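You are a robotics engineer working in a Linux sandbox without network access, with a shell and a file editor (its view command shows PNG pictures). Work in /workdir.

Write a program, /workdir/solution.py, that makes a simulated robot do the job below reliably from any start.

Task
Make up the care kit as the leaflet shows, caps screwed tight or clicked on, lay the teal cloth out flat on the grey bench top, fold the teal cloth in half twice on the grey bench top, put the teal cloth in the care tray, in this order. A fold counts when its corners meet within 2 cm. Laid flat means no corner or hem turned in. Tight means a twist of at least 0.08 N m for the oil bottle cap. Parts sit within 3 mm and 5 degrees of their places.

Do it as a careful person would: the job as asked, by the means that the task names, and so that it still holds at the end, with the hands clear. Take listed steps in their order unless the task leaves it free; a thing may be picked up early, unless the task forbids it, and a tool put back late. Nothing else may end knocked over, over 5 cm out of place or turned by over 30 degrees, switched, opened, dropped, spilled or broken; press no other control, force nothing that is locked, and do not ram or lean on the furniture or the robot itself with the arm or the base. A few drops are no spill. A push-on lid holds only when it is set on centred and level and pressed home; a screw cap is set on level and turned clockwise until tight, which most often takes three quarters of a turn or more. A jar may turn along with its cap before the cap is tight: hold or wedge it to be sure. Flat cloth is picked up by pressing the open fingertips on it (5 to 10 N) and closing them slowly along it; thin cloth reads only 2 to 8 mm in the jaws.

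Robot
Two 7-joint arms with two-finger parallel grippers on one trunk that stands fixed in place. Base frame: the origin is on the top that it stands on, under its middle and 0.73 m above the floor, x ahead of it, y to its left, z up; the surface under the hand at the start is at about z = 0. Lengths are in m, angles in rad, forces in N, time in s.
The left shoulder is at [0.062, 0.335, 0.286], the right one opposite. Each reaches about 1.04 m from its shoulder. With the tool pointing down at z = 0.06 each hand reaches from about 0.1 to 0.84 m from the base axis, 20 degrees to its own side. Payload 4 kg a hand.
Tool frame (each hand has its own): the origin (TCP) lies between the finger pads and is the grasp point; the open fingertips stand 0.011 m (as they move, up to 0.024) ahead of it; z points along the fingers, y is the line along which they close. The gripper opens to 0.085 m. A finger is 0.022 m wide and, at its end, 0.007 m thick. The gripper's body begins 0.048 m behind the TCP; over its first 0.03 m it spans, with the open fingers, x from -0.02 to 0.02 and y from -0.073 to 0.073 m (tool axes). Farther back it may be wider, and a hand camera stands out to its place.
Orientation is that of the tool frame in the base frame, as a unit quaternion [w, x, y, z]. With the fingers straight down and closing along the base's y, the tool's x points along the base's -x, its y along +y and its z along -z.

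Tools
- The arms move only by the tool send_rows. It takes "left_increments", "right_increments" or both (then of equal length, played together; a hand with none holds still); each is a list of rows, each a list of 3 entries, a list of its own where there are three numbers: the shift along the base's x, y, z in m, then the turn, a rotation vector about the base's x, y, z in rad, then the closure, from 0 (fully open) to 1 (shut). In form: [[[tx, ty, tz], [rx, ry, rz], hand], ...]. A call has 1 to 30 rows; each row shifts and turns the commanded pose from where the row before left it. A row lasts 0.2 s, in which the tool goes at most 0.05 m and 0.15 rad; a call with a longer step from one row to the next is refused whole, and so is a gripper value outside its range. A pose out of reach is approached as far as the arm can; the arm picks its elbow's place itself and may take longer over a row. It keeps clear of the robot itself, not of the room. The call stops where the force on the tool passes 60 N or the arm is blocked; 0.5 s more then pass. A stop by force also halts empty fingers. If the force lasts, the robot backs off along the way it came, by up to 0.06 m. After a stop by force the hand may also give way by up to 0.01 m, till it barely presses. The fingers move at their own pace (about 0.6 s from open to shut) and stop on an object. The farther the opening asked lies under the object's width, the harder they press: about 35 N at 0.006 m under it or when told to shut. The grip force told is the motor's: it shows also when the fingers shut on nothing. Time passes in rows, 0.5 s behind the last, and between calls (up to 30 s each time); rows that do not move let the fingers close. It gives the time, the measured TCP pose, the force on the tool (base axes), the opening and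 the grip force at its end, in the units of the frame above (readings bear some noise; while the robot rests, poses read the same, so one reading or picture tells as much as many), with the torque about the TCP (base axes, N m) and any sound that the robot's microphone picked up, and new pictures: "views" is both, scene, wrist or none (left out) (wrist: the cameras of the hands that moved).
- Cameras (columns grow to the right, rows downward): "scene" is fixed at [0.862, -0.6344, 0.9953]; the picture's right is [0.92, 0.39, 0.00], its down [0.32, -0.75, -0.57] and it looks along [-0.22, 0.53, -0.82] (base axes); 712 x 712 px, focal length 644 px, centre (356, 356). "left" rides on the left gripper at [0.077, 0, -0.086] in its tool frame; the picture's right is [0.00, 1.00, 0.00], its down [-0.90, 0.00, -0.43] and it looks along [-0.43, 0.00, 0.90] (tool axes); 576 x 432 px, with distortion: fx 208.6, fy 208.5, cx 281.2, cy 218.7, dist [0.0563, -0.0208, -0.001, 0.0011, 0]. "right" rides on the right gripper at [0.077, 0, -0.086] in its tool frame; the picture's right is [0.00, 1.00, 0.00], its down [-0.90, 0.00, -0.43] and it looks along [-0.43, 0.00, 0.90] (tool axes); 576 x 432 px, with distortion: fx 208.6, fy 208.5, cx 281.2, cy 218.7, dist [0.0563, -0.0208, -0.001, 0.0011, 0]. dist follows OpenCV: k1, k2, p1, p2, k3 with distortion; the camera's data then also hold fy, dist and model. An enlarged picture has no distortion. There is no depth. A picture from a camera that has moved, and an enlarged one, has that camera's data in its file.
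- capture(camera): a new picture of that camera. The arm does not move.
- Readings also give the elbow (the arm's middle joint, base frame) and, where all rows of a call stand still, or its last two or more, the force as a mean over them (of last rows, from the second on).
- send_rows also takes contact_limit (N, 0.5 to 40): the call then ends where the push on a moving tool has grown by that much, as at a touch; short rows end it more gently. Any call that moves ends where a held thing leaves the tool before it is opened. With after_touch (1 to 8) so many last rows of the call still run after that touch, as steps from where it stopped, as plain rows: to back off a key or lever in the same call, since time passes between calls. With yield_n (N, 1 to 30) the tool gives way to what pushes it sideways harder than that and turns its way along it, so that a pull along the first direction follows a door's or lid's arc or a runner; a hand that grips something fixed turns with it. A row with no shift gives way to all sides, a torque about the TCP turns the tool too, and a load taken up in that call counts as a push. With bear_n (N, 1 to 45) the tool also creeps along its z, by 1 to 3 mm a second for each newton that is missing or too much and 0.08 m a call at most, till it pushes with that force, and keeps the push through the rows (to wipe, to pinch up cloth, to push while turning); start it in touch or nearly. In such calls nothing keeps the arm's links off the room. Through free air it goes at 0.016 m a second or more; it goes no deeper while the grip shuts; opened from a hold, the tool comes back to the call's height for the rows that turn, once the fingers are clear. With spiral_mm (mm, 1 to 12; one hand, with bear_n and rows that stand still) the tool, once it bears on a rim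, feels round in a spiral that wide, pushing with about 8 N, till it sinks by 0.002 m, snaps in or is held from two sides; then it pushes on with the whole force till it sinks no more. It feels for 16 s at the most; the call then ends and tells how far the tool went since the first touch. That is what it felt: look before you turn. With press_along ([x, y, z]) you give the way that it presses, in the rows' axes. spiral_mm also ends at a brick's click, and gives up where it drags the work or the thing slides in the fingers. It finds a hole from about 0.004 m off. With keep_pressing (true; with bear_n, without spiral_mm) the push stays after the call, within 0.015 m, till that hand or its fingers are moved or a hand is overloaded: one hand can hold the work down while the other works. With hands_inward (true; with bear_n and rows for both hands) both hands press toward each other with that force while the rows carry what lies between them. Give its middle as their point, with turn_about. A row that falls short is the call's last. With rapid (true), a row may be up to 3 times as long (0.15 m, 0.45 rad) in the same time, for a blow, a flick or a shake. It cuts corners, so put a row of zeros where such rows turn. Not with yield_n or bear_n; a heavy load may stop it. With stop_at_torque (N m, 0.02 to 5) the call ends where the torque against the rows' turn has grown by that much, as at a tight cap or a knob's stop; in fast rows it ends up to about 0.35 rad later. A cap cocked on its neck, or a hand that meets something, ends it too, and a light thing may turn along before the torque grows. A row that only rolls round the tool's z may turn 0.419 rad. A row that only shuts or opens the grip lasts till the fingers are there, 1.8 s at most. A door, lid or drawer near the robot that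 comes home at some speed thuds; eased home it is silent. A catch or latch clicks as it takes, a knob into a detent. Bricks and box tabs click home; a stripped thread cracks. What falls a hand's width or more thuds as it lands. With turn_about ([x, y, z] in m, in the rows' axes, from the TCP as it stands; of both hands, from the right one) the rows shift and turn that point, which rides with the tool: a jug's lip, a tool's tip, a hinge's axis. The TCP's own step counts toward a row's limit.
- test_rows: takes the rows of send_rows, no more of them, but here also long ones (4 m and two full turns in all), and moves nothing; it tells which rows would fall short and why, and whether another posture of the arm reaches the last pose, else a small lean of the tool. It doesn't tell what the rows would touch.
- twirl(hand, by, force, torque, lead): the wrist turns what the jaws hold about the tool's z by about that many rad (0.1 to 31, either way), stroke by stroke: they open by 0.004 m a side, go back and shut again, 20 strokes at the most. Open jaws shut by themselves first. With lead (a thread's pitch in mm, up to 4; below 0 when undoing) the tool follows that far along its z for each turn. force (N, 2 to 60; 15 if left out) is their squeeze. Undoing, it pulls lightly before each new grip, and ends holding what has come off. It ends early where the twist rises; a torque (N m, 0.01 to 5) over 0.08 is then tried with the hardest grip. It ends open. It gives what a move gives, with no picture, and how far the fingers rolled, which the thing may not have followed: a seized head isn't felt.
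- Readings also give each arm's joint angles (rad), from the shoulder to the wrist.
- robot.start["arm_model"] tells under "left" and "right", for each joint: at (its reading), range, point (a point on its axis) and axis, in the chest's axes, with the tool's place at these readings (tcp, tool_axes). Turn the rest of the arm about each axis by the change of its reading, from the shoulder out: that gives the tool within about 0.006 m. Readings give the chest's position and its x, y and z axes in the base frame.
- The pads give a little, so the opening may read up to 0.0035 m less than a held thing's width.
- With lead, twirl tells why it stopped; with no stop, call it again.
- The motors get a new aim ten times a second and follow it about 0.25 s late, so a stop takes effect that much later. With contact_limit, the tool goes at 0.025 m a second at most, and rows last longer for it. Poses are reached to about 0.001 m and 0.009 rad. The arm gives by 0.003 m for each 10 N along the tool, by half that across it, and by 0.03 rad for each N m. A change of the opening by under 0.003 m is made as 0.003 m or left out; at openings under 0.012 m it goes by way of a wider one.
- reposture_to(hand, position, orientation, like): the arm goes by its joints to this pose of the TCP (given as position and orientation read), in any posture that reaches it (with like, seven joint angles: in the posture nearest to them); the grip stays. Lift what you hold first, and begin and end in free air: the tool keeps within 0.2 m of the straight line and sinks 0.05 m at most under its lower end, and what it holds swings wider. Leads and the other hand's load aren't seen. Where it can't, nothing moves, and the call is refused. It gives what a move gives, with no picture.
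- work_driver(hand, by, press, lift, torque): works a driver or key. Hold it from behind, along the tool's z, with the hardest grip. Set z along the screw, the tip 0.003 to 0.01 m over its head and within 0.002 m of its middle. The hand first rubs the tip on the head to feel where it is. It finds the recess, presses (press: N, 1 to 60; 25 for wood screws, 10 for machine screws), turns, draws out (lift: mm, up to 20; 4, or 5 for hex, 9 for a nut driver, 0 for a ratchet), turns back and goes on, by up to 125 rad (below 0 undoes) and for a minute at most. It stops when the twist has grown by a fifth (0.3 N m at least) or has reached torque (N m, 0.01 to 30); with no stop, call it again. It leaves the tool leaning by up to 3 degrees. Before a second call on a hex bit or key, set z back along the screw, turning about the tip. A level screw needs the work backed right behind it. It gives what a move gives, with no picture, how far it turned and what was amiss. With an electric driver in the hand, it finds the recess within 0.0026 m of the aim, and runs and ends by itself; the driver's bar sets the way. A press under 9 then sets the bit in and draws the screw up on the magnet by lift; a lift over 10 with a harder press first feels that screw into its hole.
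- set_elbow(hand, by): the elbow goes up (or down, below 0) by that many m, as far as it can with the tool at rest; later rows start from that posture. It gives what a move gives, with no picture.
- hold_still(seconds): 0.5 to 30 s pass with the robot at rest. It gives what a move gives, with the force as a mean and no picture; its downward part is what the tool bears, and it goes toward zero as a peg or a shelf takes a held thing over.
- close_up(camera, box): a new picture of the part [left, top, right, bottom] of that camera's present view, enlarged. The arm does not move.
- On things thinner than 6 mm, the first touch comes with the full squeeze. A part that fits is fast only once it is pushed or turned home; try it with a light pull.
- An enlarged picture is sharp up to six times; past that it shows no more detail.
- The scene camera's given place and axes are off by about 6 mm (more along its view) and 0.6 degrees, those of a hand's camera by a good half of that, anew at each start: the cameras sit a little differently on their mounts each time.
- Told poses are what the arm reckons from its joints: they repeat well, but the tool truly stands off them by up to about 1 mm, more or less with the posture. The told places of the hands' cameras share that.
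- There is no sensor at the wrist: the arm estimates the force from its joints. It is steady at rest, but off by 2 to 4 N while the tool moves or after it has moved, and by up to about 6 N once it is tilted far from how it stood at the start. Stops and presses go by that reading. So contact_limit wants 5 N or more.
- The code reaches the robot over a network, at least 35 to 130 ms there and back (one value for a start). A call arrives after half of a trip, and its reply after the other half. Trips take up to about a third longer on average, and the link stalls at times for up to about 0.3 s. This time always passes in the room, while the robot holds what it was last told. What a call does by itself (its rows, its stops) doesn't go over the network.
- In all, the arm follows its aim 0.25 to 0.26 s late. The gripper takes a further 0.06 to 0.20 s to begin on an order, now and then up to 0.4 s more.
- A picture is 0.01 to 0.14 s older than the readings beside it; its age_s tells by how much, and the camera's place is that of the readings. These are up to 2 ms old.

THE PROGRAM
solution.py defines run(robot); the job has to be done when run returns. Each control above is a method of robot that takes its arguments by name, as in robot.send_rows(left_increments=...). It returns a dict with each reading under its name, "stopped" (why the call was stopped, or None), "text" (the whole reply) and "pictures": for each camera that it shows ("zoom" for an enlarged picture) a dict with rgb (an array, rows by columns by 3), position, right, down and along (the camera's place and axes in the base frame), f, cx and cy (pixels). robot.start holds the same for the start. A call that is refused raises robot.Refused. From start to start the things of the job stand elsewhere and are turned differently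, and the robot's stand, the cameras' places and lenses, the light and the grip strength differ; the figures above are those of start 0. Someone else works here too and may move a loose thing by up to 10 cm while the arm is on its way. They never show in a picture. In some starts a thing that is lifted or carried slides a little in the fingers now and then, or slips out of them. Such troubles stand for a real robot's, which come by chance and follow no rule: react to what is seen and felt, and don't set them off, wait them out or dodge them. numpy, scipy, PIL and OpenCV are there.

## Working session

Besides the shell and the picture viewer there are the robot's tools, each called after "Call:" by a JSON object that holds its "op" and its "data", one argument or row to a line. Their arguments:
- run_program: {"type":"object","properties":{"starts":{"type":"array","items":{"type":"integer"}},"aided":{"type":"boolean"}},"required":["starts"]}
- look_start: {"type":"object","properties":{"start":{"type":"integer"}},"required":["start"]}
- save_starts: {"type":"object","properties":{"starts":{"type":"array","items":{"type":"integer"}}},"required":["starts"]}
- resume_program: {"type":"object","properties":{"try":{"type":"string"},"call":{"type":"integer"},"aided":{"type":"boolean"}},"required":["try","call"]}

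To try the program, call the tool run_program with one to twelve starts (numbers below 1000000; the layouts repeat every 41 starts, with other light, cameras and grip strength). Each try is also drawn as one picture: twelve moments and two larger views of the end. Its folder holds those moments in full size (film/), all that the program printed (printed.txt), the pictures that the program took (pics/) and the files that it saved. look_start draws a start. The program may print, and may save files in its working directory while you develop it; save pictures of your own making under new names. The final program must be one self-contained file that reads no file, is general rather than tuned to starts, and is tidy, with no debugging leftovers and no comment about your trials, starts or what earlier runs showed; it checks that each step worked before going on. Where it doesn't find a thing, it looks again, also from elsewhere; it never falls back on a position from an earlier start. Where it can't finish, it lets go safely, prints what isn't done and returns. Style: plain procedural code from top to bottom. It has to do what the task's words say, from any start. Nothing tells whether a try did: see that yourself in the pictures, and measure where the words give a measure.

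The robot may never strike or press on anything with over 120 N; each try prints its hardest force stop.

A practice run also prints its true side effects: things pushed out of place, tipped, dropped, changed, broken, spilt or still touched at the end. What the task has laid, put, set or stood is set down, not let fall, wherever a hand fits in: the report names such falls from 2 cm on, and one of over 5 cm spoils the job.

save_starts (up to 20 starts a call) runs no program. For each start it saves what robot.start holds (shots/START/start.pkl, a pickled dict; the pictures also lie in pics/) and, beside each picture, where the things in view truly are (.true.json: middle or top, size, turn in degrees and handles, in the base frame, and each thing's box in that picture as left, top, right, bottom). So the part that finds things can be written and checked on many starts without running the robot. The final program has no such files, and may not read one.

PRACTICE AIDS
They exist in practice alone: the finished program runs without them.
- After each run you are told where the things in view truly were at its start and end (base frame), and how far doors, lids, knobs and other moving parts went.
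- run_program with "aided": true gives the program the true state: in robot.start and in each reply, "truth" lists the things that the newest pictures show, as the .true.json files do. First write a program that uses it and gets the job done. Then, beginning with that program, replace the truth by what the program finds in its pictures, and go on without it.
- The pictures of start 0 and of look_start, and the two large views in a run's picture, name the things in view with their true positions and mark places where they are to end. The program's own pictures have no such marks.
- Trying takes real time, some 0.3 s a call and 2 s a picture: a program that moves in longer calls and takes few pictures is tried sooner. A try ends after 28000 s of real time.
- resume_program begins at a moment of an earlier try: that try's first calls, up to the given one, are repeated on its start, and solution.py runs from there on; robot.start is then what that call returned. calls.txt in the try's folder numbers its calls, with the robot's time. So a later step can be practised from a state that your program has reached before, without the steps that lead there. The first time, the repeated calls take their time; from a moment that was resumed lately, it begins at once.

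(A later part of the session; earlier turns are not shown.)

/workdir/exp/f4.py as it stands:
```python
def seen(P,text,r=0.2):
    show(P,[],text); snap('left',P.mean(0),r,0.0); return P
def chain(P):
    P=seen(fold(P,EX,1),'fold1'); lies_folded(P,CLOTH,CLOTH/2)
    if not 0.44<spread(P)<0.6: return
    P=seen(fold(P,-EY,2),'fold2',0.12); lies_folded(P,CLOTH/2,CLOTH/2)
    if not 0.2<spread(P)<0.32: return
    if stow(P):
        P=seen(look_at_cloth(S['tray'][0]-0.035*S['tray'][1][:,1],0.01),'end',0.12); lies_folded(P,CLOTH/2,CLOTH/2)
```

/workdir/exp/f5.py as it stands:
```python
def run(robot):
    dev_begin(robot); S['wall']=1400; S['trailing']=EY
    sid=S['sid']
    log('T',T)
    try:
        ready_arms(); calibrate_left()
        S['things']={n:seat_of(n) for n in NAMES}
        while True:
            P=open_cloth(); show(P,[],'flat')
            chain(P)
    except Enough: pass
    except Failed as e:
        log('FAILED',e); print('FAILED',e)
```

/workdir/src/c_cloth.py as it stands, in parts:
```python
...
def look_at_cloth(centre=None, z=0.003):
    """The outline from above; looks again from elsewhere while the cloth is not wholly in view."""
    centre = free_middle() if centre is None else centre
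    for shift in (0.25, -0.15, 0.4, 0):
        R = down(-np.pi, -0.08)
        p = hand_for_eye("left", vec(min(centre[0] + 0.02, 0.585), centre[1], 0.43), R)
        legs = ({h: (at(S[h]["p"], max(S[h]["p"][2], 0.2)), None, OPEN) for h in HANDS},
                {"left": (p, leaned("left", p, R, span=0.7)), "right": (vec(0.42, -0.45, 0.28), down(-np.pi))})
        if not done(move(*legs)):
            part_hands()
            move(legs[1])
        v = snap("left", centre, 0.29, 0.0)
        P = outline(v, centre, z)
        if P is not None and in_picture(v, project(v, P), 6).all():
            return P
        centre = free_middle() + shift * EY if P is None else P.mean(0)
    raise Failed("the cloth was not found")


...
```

```bash
cd /workdir && cat src/bb_kit.py
```

```text
# ---------------------------------------------------------------- keeping clear

LOW = {OIL: 0.056, SOAP: 0.046, TIN: 0.0205, OIL_CAP: 0.003, SOAP_CAP: 0.004, LID: 0.0025}
BITE_OF = {OIL: 0.012, SOAP: 0.012, TIN: 0.007, OIL_CAP: 0.007, SOAP_CAP: 0.007, LID: 0.006}
BEARS_AT = {OIL: 0.006, SOAP: 0.006, TIN: 0.006, OIL_CAP: 0.0085, SOAP_CAP: 0.005, LID: 0.005}


def hand_points(gap):
    """Points on the fingers, the gripper's body, its camera and the wrist, in the tool's frame."""
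    tip, half = reach_of_tips(gap), gap / 2
    fingers = [(x, s * (half + y), tip - back)
               for back, wide, thick in ((0, 0.011, 0.007), (0.012, 0.011, 0.012), (0.024, 0.011, 0.014), (0.036, 0.014, 0.024),
                                         (0.048, 0.02, 0.034))
               for x in (-wide, 0, wide) for y in (0, thick) for s in (-1, 1)]
    body = [(x, y, z) for x in (-0.02, 0.02) for y in np.linspace(-0.073, 0.073, 9) for z in (-0.048, -0.075)]
    camera = block((55, 80, 102), (-17, 17), (-73, -110)), block((50, 78), (-48, -16, 16, 48), (-130, -170))
    wrist = rings((-80, 43), (-130, 47), (-190, 48), (-250, 48), (-320, 60))[::4]
    return np.vstack([fingers, body, *camera, wrist])


def off_box(points, c, R, low, high):
    q = (points - c) @ R
    out = np.maximum(vec(*low) - q, q - vec(*high))
    return np.linalg.norm(np.maximum(out, 0), axis=-1) + np.minimum(out.max(-1), 0)


def room(points, but=()):
    """The least distance from these points to anything that stands on the bench or beside it."""
    level = np.eye(3)
    boxes = [(0 * EZ, level, (0, 0.4, 0), (0.367, 0.77, 0.062)), (0 * EZ, level, (0, 0.42, 0), (0.345, 0.75, 0.13)),
             (vec(0.358, 0, 0), rot(-0.63 * EY), (-0.1, -0.11, 0), (0, 0.38, 0.34)),
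             (0 * EZ, level, (0.69, 0.65, 0.28), (0.9, 0.9, 0.34))]
    if "board" in S and "board" not in but:
        boxes.append((*S["board"], (-0.125, -0.065, 0), (0.125, 0.065, 0.008)))
    if "tray" not in but:
        boxes += [(*S["tray"], low / 1000, high / 1000) for low, high in (
            (vec(-99, 59, 0), vec(99, 135, 24.4)), (vec(-99, -135, 0), vec(99, 59, 6)), (vec(-99, -135, 0), vec(-93, 59, 30)),
            (vec(93, -135, 0), vec(99, 59, 30)), (vec(-99, -135, 0), vec(99, -129, 30)))]
    gaps = [off_box(points, *box).min() for box in boxes] + [points[..., 2].min() + 0.004 * ("bench" in but)]
    for name, (c, R) in S["things"].items():
        if name not in but:
            q, r = (points - c) @ R, RADIUS[name]
            if name != OIL:
                q = np.stack([np.hypot(q[..., 0], q[..., 1]), 0 * q[..., 0], q[..., 2]], -1)
            gaps.append(off_box(q, 0 * EZ, level, (-r, -r, 0), (r, r, HEIGHT[name])).min())
    return min(gaps)


def strain(h, p, R):
    """0 for a pose that is easy to reach, 1 at the edge of the reach."""
    span = arm_span(h, p, R)
    return max(0, (span - 0.66) / 0.055, (0.36 - span) / 0.07) ** 2


def travel(p, R, gap=None):
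    """Takes the left hand to a pose by the lowest way that passes clear, going round things while it carries a part."""
    start, R0, load = S["left"]["aim"], S["left"]["aim_R"], S["held"]
    points, stops = hand_points(max(S["left"]["gap"], gap or 0)), []
    if load:
        points = np.vstack([points, S["grip"][0] + np.vstack(PIECES[load])[::3] @ S["grip"][1].T])
        stops = [c + far * heading(a) for c, far in ((p, 0.08), ((start + p) / 2, 0.09)) for a in np.arange(8) * np.pi / 4]
        stops = [q for q in stops if 0.41 < q[0] < 0.68 and (in_compartment(q) or S["tray"][0][1] < q[1] < 0.66)]
    turning, ways = 0.3 * roll_along("left", [(p, R)])[1][0], []
    for z, stop, turn_at in itertools.product(np.arange(min(start[2], p[2]), 0.33, 0.012), [p] + stops, (1, 3)):
        high = max(z, p[2])
        corners = np.array([start, at(start, max(z, start[2])), at(stop, high if stop is p else z), at(stop, high), at(p, high), p])
        lengths = np.linalg.norm(np.diff(corners, axis=0), axis=1)
        lengths[turn_at] = max(lengths[turn_at], turning)
        ways.append((lengths @ (corners[1:, 2] + corners[:-1, 2]), corners[1:], [R0] * turn_at + [R] * (5 - turn_at)))
    for _, corners, axes in sorted(ways, key=lambda way: way[0]):
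        legs = [{"left": (q, leaned("left", q, A) if q[2] > p[2] else A, gap), "speed": 0.18} for q, A in zip(corners, axes)]
        swept = rows_for(legs[:1] + [dict(leg, speed=0.08) for leg in legs[1:4]])["left"][len(rows_for(legs[:1])["left"]) - 1:]
        if room(np.array([q + points @ A.T for q, A, _ in swept]), [load]) > 0.011:
            break
    trace("WAY", corners[:4])
    return done(move(*[part for leg in legs for part in (leg, {})][:-1]))


# ---------------------------------------------------------------- looking for the parts

def look_round(h, centre, stations, radius):
    """Pictures of a spot from places round it, taken in the order that suits the wrist."""
    if abs(wrap(yaw_of(S[h]["R"]) - stations[-1][3])) < abs(wrap(yaw_of(S[h]["R"]) - stations[0][3])):
        stations = stations[::-1]
    views = []
    if S[h]["p"][2] < 0.2:
        go(h, at(S[h]["p"], 0.22), down(yaw_of(S[h]["R"])) if S[h]["p"][2] > 0.12 else None)
    for x, y, z, yaw in stations:
        p = hand_for_eye(h, centre + vec(x, y, z), down(yaw))
        go(h, p, leaned(h, p, down(yaw)), None if S["held"] else OPEN)
        views.append(snap(h, centre, radius, 0.0))
    return views


def look_over_goods(shift):
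    stations = ((-0.1, 0, 0.4, 0), (-0.02, 0.15, 0.4, -np.pi / 2), (0.07, 0, 0.4, -np.pi), (-0.02, -0.16, 0.4, -1.5 * np.pi))
    return look_round("left", GOODS + shift * EY, stations, 0.28)


def calibrate_left():
    """Finds the tray, and from its edges as seen from far and near the camera's true place on the hand."""
    for shift in (0, -0.16, 0.08):
        views = look_over_goods(shift)
        set_white(views)
        if find_tray(views, np.zeros(6)):
            near = [(*(0.04 * heading(yaw))[:2], 0.22, yaw) for yaw in (-0.25 * np.pi, -0.75 * np.pi, -1.25 * np.pi)]
            views += look_round("left", S["tray"][0], near, 0.18)
            if keep_tray(*fit_tray(*S["tray"], views, S["left"]["mount"])):
                return
    raise Failed("the tray was not found")


def off_seat(name):
    """How far a part is beside its place, how far above it, and how far it leans."""
    c, R = S["things"][name]
    off = middle_of(name, c, R) - middle_of(name, *seat_of(name))
    return norm(off[:2]), off[2], np.arccos(min(R[2, 2], 1))


def is_home(name):
    beside, above, lean = off_seat(name)
    return beside < 0.003 and abs(above) < 0.002 and lean < 0.08 + 0.06 * (name in CLOSES)


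def survey():
    """Finds the tray, the board and the parts anew, and looks again from elsewhere while something is missing."""
    missing = ["tray"]
    for shift in (0, 0.08, -0.16, -0.4):
        views = look_over_goods(shift)
        if "tray" in missing:
            if not find_tray(views):
                continue
            board = rectangle(views, "board", 0.008)
            if board:
                S["board"] = board[0], rot(EZ * board[1])
            missing = [name for name in (LID, OIL_CAP, SOAP_CAP, OIL, TIN, SOAP) if name != S["held"]]
        for name in missing:
            capped = any(CLOSES.get(cap) == name and off_seat(cap)[0] < 0.015 for cap in S["things"])
            if not (capped and name in S["placed"]):
                find_part(name, views)
        missing = [name for name in missing if name not in S["things"]]
        if not missing:
            break
    trace("survey")
    if missing:
        raise Failed("not found: " + ", ".join(missing))
    S["placed"] = [name for name in S["placed"] if is_home(name)]


def follow(name):
    """Looks whether a loose part is still where it was, and takes its place anew from close by."""
    c, R = S["things"][name]
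    v = snap("left", middle_of(name, c, R), 0.5 * np.hypot(HEIGHT[name], 2 * RADIUS[name]) + 0.012)
    upright = R[2, 2] > 0.9999
    loose = (0.004, 0.004, 1e-4, 1e-3, 1e-3, 0.1) if upright else (0.001, 0.001, 0.001, 0.01, 0.01, 0.02)
    c1, R1, merit = fit_part(name, c, R, [v], (0.004, 0.003, 0.002, 0.001, 0.001), loose)
    trace("FOLLOW", name, merit, 1000 * (c1 - c), np.degrees(rotvec(R1 @ R.T)))
    S["things"][name] = c1, R1
    return merit > 0.7


# ---------------------------------------------------------------- making up the kit

def grasp_on(name, side, lean, low, short):
    """The tool's pose in a part's own frame."""
    R = down(side, lean)
    hold = low + BITE_OF[name] * np.cos(lean) + 0.011 * abs(np.sin(lean))
    bite = BITE_OF[name]
    if abs(lean) > 1:
        hold, bite = (low - 0.008 if name in (OIL, SOAP) else HEIGHT[name] / 2), 0.007
    return hold * EZ - (reach_of_tips(2 * RADIUS[name]) - bite + short) * R[:, 2], R


def tool_for(c, R):
    """The tool's pose that brings the part in the hand to the pose c, R."""
    axes = R @ S["grip"][1].T
    return c - axes @ S["grip"][0], axes


def ways_to_set(name, grasp, aside, before=()):
    """Poses for a part held in this grasp, on its seat or aside in the tray's compartment, the easiest first."""
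    points, ways = grasp[0] + hand_points(2 * RADIUS[name] + 0.008) @ grasp[1].T, []
    stance = np.eye(3)
    if aside and grasp[1][2, 2] > -0.6:
        up = -unit(grasp[1][:, 2] * (1, 1, 0))
        stance = np.array([-EZ, np.cross(up, -EZ), up])
    for yaw in np.arange(0, 2 * np.pi, np.pi / 2 if name == OIL and not aside else np.pi / 12):
        c, R = seat_of(name)[0], S["tray"][1] @ rot(EZ * yaw) @ stance
        if aside:
            c = S["tray"][0] + S["tray"][1] @ vec(0, -0.04, 0.006) - at(R[:, 2], 0) * HEIGHT[name] / 2
            c = c + EZ * RADIUS[name] * (R[2, 2] < 0.5)
        p, axes = c + R @ grasp[0], R @ grasp[1]
        clear = room(c + points @ R.T, (name, "tray", CLOSES.get(name)))
        most, turns = roll_along("left", [*before, (p, axes)])
        cost = 3 * strain("left", p + 0.035 * EZ, axes) + 300 * max(0, 0.012 - clear) + 0.06 * sum(turns) + 2 * max(0, most - 2.6)
        if aside:
            cost += 2 + (R[2, 2] < 0.5) * (5 + 3 * strain("left", c + 0.04 * (EZ + R[:, 2]), frame(-R[:, 2] - EZ, np.cross(R[:, 2], EZ))))
        elif name in CLOSES:
            cost += 0.5 * (axes[:, 1] @ S["tray"][1][:, 0]) ** 2 + 20 * max(0, 0.9 + axes[2, 2])
        else:
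            cost += 0.9 * min(1, 3 * abs(np.sin(yaw) if name == OIL else wrap(yaw)))
        ways.append((cost, c, R))
    return sorted(ways, key=lambda way: way[0])


def ways_to_take(name):
    """Grasps that keep clear of all else, each with its cost and the opening to come in with."""
    c, R = S["things"][name]
    width, ways = 2 * RADIUS[name], []
    mine = [name, CLOSES.get(name)] if off_seat(name)[0] < 0.02 else [name]
    sides = np.arange(4) * np.pi / 2 if name == OIL else bearing(np.cross(R[2], EZ)) + np.arange(24) * np.pi / 12
    lows = (LOW[name], LOW[name] - 0.02) if name in (OIL, SOAP) else (LOW[name],)
    leans = np.radians([0, 12, -12, 24, -24, 36, -36, 48, -48, 90, -90, 132, -132])
    for lean, side, low in itertools.product(leans, sides, lows):
        axes = R @ down(side, lean)
        tilt = np.arccos(min(-axes[2, 2], 1))
        if tilt > 0.96 or (low < LOW[name] and abs(lean) < 0.8):
            continue
        for short, slack in ((0, 0.02), (0, 0.009), (0.003, 0.02), (0.003, 0.009)):
            grasp = grasp_on(name, side, lean, low, short)
            p = c + R @ grasp[0]
            points = p + np.vstack([hand_points(width + slack), hand_points(width)[:60]]) @ axes.T
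            clear = min(room(points, (*mine, "bench", "board")), room(points - 0.04 * axes[:, 2], mine), room(points, mine) + 0.004)
            if clear > 0.001:
                cost = min(lean ** 2 + 1.2 * abs(lean), 1.7) + 0.7 * tilt ** 2 + 0.7 * axes[2, 1] ** 2 + 150 * short + 20 * (LOW[name] - low)
                cost += 3 * strain("left", p - 0.06 * axes[:, 2], axes) + 500 * max(0, 0.006 - clear) + 20 * max(0, 0.02 - clear)
                ways.append((cost + 20 * (0.02 - slack), grasp, width + slack))
            if clear > 0.005:
                break
    return sorted(ways, key=lambda way: way[0])


def plan_grasp(name):
    """The grasp and opening that suit both taking a part and setting it down; and whether it has to go aside first."""
    c, R = S["things"][name]
    plans = []
    for cost, grasp, gap in ways_to_take(name):
        if len(plans) > 8 and cost > min(plan[0] for plan in plans):
            break
        pose = c + R @ grasp[0], R @ grasp[1]
        for aside in (False, True) if grasp[1][2, 2] < -0.6 else (True,):
            futile = aside and in_compartment(c) and abs(R[2, 2] - (grasp[1][2, 2] < -0.6)) < 0.05
            plans.append((cost + 4 * futile + ways_to_set(name, grasp, aside, [pose])[0][0], grasp, gap, aside, pose))
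    for cost, grasp, gap, aside, (p, axes) in sorted(plans, key=lambda plan: plan[0])[:8]:
        if reachable({"left": (p - 0.06 * axes[:, 2], axes)}, {"left": (p,)}):
            trace("PLAN", name, cost, np.degrees(np.arccos(-grasp[1][2, 2])), gap, aside, axes[:, 2], np.degrees(yaw_of(axes)))
            return grasp, gap, aside
    raise Failed("there is no way to take the " + name)


def holding(name):
    return abs(S["left"]["gap"] - 2 * RADIUS[name] + 0.002) < 0.005


def let_go(name, by=0.075):
    """Opens the left hand a little and draws it back along its fingers."""
    go("left", gap=2 * RADIUS[name] + 0.01)
    go("left", S["left"]["p"] - by * S["left"]["R"][:, 2], speed=0.15)
    S["held"] = None


def take(name, grasp, gap):
    depth = ((np.vstack(PIECES[name]) - grasp[0]) @ -grasp[1][:, 2]).max()
    for back in (depth + 0.085, depth + 0.04, 0):
        c, R = S["things"][name]
        axes = R @ grasp[1]
        p = c + R @ grasp[0] - back * axes[:, 2]
        if back > depth + 0.05:
            arrived = travel(p, leaned("left", p, axes), gap)
        else:
            arrived = done(go("left", p, axes, speed=0.15 if back else 0.1))
        if not arrived or (back and not follow(name)):
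            go("left", S["left"]["p"] - 0.05 * S["left"]["R"][:, 2])
            return False
    go("left", gap=0.0)
    trace("GRIP", name, S["left"]["gap"], S["left"]["force"])
    if not holding(name):
        let_go(name)
        return False
    p, axes = S["left"]["p"], S["left"]["R"]
    own = frame(axes.T @ R[:, 2] * (1, 0, 1), grasp[1][1])
    height = (p - c) @ R[:, 2]
    S["grip"] = axes.T @ (c + R[:, 2] * height - p) * (1, 0, 1) - own[:, 2] * height, own
    S["held"] = name
    del S["things"][name]
    return True


def in_hand():
    return S["left"]["p"] + S["left"]["R"] @ S["grip"][0], S["left"]["R"] @ S["grip"][1]


def check_grip(name):
    """Looks how the part sits in the fingers; only a clear slide is let change more than its sideways place."""
    c, R = in_hand()
    v = snap("left", middle_of(name, c, R), 0.5 * np.hypot(HEIGHT[name], 2 * RADIUS[name]) + 0.012)
    across = abs(R.T @ S["left"]["R"][:, 1]) * (1, 1, 0)
    fine = (0.003, 0.002, 0.001, 0.0007)
    near = fit_part(name, c, R, [v], (0.004, *fine), (0.003, 0.003, 0.0003, 1e-5, 1e-5, 0.005))
    loose = (*(0.008 - 0.006 * across), *(0.005 + 0.15 * across))
    free = max((fit_part(name, c - drop * EZ, R, [v], (0.006, 0.004, *fine), loose) for drop in (0, 0.006, 0.012)), key=lambda t: t[2])
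    shift = norm(middle_of(name, *free[:2]) - middle_of(name, *near[:2]))
    tilt = HEIGHT[name] * norm(free[1][:, 2] - R[:, 2])
    slid = free[2] > near[2] + 0.2 and max(shift, tilt) > 0.003
    trace("INHAND", name, near[2], 1000 * (near[0] - c), free[2], 1000 * (free[0] - c), np.degrees(rotvec(free[1] @ R.T)), slid)
    c, R, _ = free if slid else near
    trace("img", "hand", drawn(v, name, c, R))
    S["grip"] = S["left"]["R"].T @ (c - S["left"]["p"]), S["left"]["R"].T @ R


def steer(c, R):
    """Brings the part in the hand to a pose, making up for what the arm falls short by."""
    p, axes = tool_for(c, R)
    left = S["left"]
    go("left", left["aim"] + p - left["p"], axes @ left["R"].T @ left["aim_R"], speed=0.1)


def best_way(name, aside):
    return ways_to_set(name, (-S["grip"][1].T @ S["grip"][0], S["grip"][1].T), aside)[0][1:]


def set_aside(name):
    """Sets the part in the hand down in the tray's compartment, from where it can be taken anew."""
    c, R = best_way(name, True)
    if travel(*tool_for(c + 0.035 * EZ, R)):
        go("left", S["left"]["aim"] - 0.045 * EZ, contact_limit=6)
    S["things"][name] = in_hand()
    let_go(name)


def push_down(force, rows=8, **options):
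    """Pushes straight down with a force for a while, and eases off again."""
    move({"left": (), "rows": rows}, bear_n=force, press_along=[0, 0, -1], **options)
    go("left", S["left"]["p"] + EZ * 0.00025 * max(S["left"]["force"][2], 0))
    resync("left")


def clicked():
    return "snap" in S["heard"] or "click" in S["heard"]


def set_in(name):
    """Carries the part in the hand to its place and lowers it till it bears; tells whether it went in."""
    own = S["tray"][1].T @ best_way(name, False)[1]
    depth = SUNK.get(name, RIM - 0.006)

    def above(height):
        return seat_of(name)[0] + EZ * (depth + height), S["tray"][1] @ own

    def went_in():
        trace("DEPTH", name, 1000 * (in_hand()[0] - seat_of(name)[0]))
        return in_hand()[0][2] - seat_of(name)[0][2] < BEARS_AT[name] or clicked()

    if not travel(*tool_for(*above(0.018))) or not holding(name):
        return False
    check_grip(name)
    S["things"][name] = in_hand()
    v = snap("left", at(seat_of(name)[0], RIM), 0.11, 0.0)
    old=S["tray"][0]
    seen = keep_tray(*fit(tray_edges, *S["tray"], [v], (0.004, 0.003, 0.002, 0.001, 0.0007), (0.005, 0.005, 0.0003, 1e-4, 1e-4, 0.03)))
    trace("MOVED", 1000*(S["tray"][0]-old))
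    del S["things"][name]
    if not seen:
        survey()
        return False
    for height in (0.005, 0.003):
        steer(*above(height))
    trace("AIM", 1000 * (in_hand()[0] - above(height)[0]), np.degrees(rotvec(in_hand()[1] @ above(0)[1].T)))
    S["heard"] = ""
    go("left", S["left"]["aim"] - EZ * (depth + 0.006), contact_limit=8)
    if holding(name) and not went_in():
        push_down(10, 2, spiral_mm=2.5)
    if holding(name) and not went_in():
        go("left", S["left"]["p"] + 0.02 * EZ, speed=0.1)
        return False
    return holding(name)


def press_home(name):
    """Presses a cap that sits on its container home with the shut fingertips."""
    top = seat_of(name)[0] + EZ * (HEIGHT[name] + reach_of_tips(0))
    if not travel(top + 0.015 * EZ, down(yaw_of(S["left"]["R"])), 0.0):
        return False
    S["heard"] = ""
    go("left", top - 0.004 * EZ, contact_limit=6)
    for force in (20, 36):
        if not clicked():
            push_down(force)
    height = S["left"]["p"][2] - top[2]
    trace("PRESS", name, clicked(), 1000 * height)
    go("left", S["left"]["p"] + 0.04 * EZ)
    return clicked() or height < 0.001


def screw_tight():
    """Takes the oil bottle's cap from straight above and turns it till the twist rises."""
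    cap = middle_of(OIL_CAP, *S["things"][OIL_CAP])
    p = cap + EZ * (grasp_on(OIL_CAP, 0, 0, LOW[OIL_CAP], 0)[0][2] - HEIGHT[OIL_CAP] / 2)
    R, gap = down(yaw_of(S["left"]["R"])), 2 * RADIUS[OIL_CAP] + 0.01
    if norm(S["left"]["p"] - p) > 0.03 and not travel(p + 0.04 * EZ, R, gap):
        return False
    go("left", p, R, gap, speed=0.1)
    to_go = 2 * np.pi * off_seat(OIL_CAP)[1] / 0.003
    for by in (float(np.clip(to_go, 1.5, 11.5)), 1.5, 1.5, 1.5, 1.5, 1.5):
        reply = note(S["robot"].twirl(hand="left", by=by, force=20, torque=0.13, lead=3))
        resync("left")
        S["left"]["grip"] = closure(S["left"]["gap"])
        trace("TWIRL", reply["fingers rolled"], reply["stopped"], S["left"]["p"])
        if reply["stopped"]:
            break
    let_go(OIL_CAP)
    return "twist" in (reply["stopped"] or "")


def put_in_place(name):
    """One go at a part; tells whether it felt as it should."""
    beside, above, lean = off_seat(name)
    if name in CLOSES and beside < 0.003 and above < BEARS_AT[name] and lean < 0.14:
        return screw_tight() if name == OIL_CAP else press_home(name)
    grasp, gap, aside = plan_grasp(name)
    if not take(name, grasp, gap):
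        return False
    if aside or not any(holding(name) and set_in(name) for _ in range(3)):
        set_aside(name) if holding(name) else let_go(name)
        return False
    S["things"][name] = in_hand()
    if name == OIL_CAP:
        S["things"][name] = at(seat_of(name)[0], min(in_hand()[0][2], seat_of(name)[0][2] + 0.006)), seat_of(name)[1]
        go("left", gap=2 * RADIUS[name] + 0.01)
        return screw_tight()
    if name in CLOSES and not clicked():
        push_down(17)
    let_go(name)
    return name not in CLOSES or clicked() or press_home(name)


def by_joints(h):
    """Takes an arm by its joints to an easy posture on its own side."""
    x, y, z, w = Rotation.from_matrix(down(-np.pi)).as_quat()
    try:
        note(S["robot"].reposture_to(hand=h, position=[0.5, 0.42 * SIDE_OF[h], 0.33], orientation=[w, x, y, z],
                                     like=[0.4, 0.4, 0.5, 1.5, -0.2, 1.3, 0.3]))
    except S["robot"].Refused as refusal:
        trace("REFUSED", str(refusal))
    resync(h)


def ready_arms():
    move({h: (at(S[h]["p"], 0.33), None, OPEN) for h in HANDS}, {"right": (vec(0.45, -0.22, 0.33), down(-np.pi / 2))})
    if abs(S["left"]["q"][0] - 0.5) > 0.8 or S["left"]["q"][6] > 0:
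        by_joints("left")


def make_kit():
    """Stands the containers in their pockets and closes them; each part counts once it is both felt and seen home."""
    calibrate_left()
    for _ in range(24):
        survey()
        todo = [name for name in (TIN, OIL, SOAP, OIL_CAP, SOAP_CAP, LID) if name not in S["placed"]]
        if not todo:
            return
        if put_in_place(todo[0]):
            S["placed"].append(todo[0])
    raise Failed("not in place: " + ", ".join(todo))
```

```bash
cd /workdir && sed -i 's/R = down(-np.pi, -0.08)/R = down(-np.pi, -0.11)/; s/vec(min(centre\[0\] + 0.02, 0.585), centre\[1\], 0.43)/vec(min(centre[0] + 0.025, 0.59), centre[1], 0.43)/' src/c_cloth.py && ./build.sh exp/f4.py exp/f5.py && sed -i 's/R=down(-np.pi,-.08); p=hand_for_eye(.left.,vec(min(cx+.02,.585),y,.43),R)/R=down(-np.pi,-.11); p=hand_for_eye("left",vec(min(cx+.025,.59),y,.43),R)/' tmp/vis.py && python3 tmp/vis.py; grep -n "down(-np.pi, -0" -A2 src/c_cloth.py
```

```text
2046 solution.py
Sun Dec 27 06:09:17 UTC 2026
0.548 0.3 lean 0.11 top [0.776 0.776 0.776] tips [[0.345, 0.491], [0.345, 0.109]]
0.548 0.0 lean 0.11 top [0.776 0.776 0.776] tips [[0.345, 0.191], [0.345, -0.191]]
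0.548 -0.1 lean 0.11 top [0.776 0.776 0.776] tips [[0.345, 0.091], [0.345, -0.291]]
0.548 -0.2 lean 0.29 top [0.856 0.842 0.828] tips [[0.409, -0.078], [0.383, -0.454]]
0.61 0.3 lean 0.11 top [0.792 0.794 0.794] tips [[0.362, 0.491], [0.362, 0.109]]
0.61 0.0 lean 0.11 top [0.792 0.794 0.794] tips [[0.362, 0.191], [0.362, -0.191]]
0.61 -0.1 lean 0.14 top [0.806 0.806 0.804] tips [[0.375, 0.079], [0.37, -0.299]]
0.61 -0.2 lean 0.33 top [0.89  0.874 0.856] tips [[0.436, -0.087], [0.407, -0.464]]
0.69 0.3 lean 0.11 top [0.792 0.794 0.794] tips [[0.362, 0.491], [0.362, 0.109]]
0.69 0.0 lean 0.11 top [0.792 0.794 0.794] tips [[0.362, 0.191], [0.362, -0.191]]
0.69 -0.1 lean 0.14 top [0.806 0.806 0.804] tips [[0.375, 0.079], [0.37, -0.299]]
0.69 -0.2 lean 0.33 top [0.89  0.874 0.856] tips [[0.436, -0.087], [0.407, -0.464]]
46:        R = down(-np.pi, -0.11)
47-        p = hand_for_eye("left", vec(min(centre[0] + 0.025, 0.59), centre[1], 0.43), R)
48-        legs = ({h: (at(S[h]["p"], max(S[h]["p"][2], 0.2)), None, OPEN) for h in HANDS},
```

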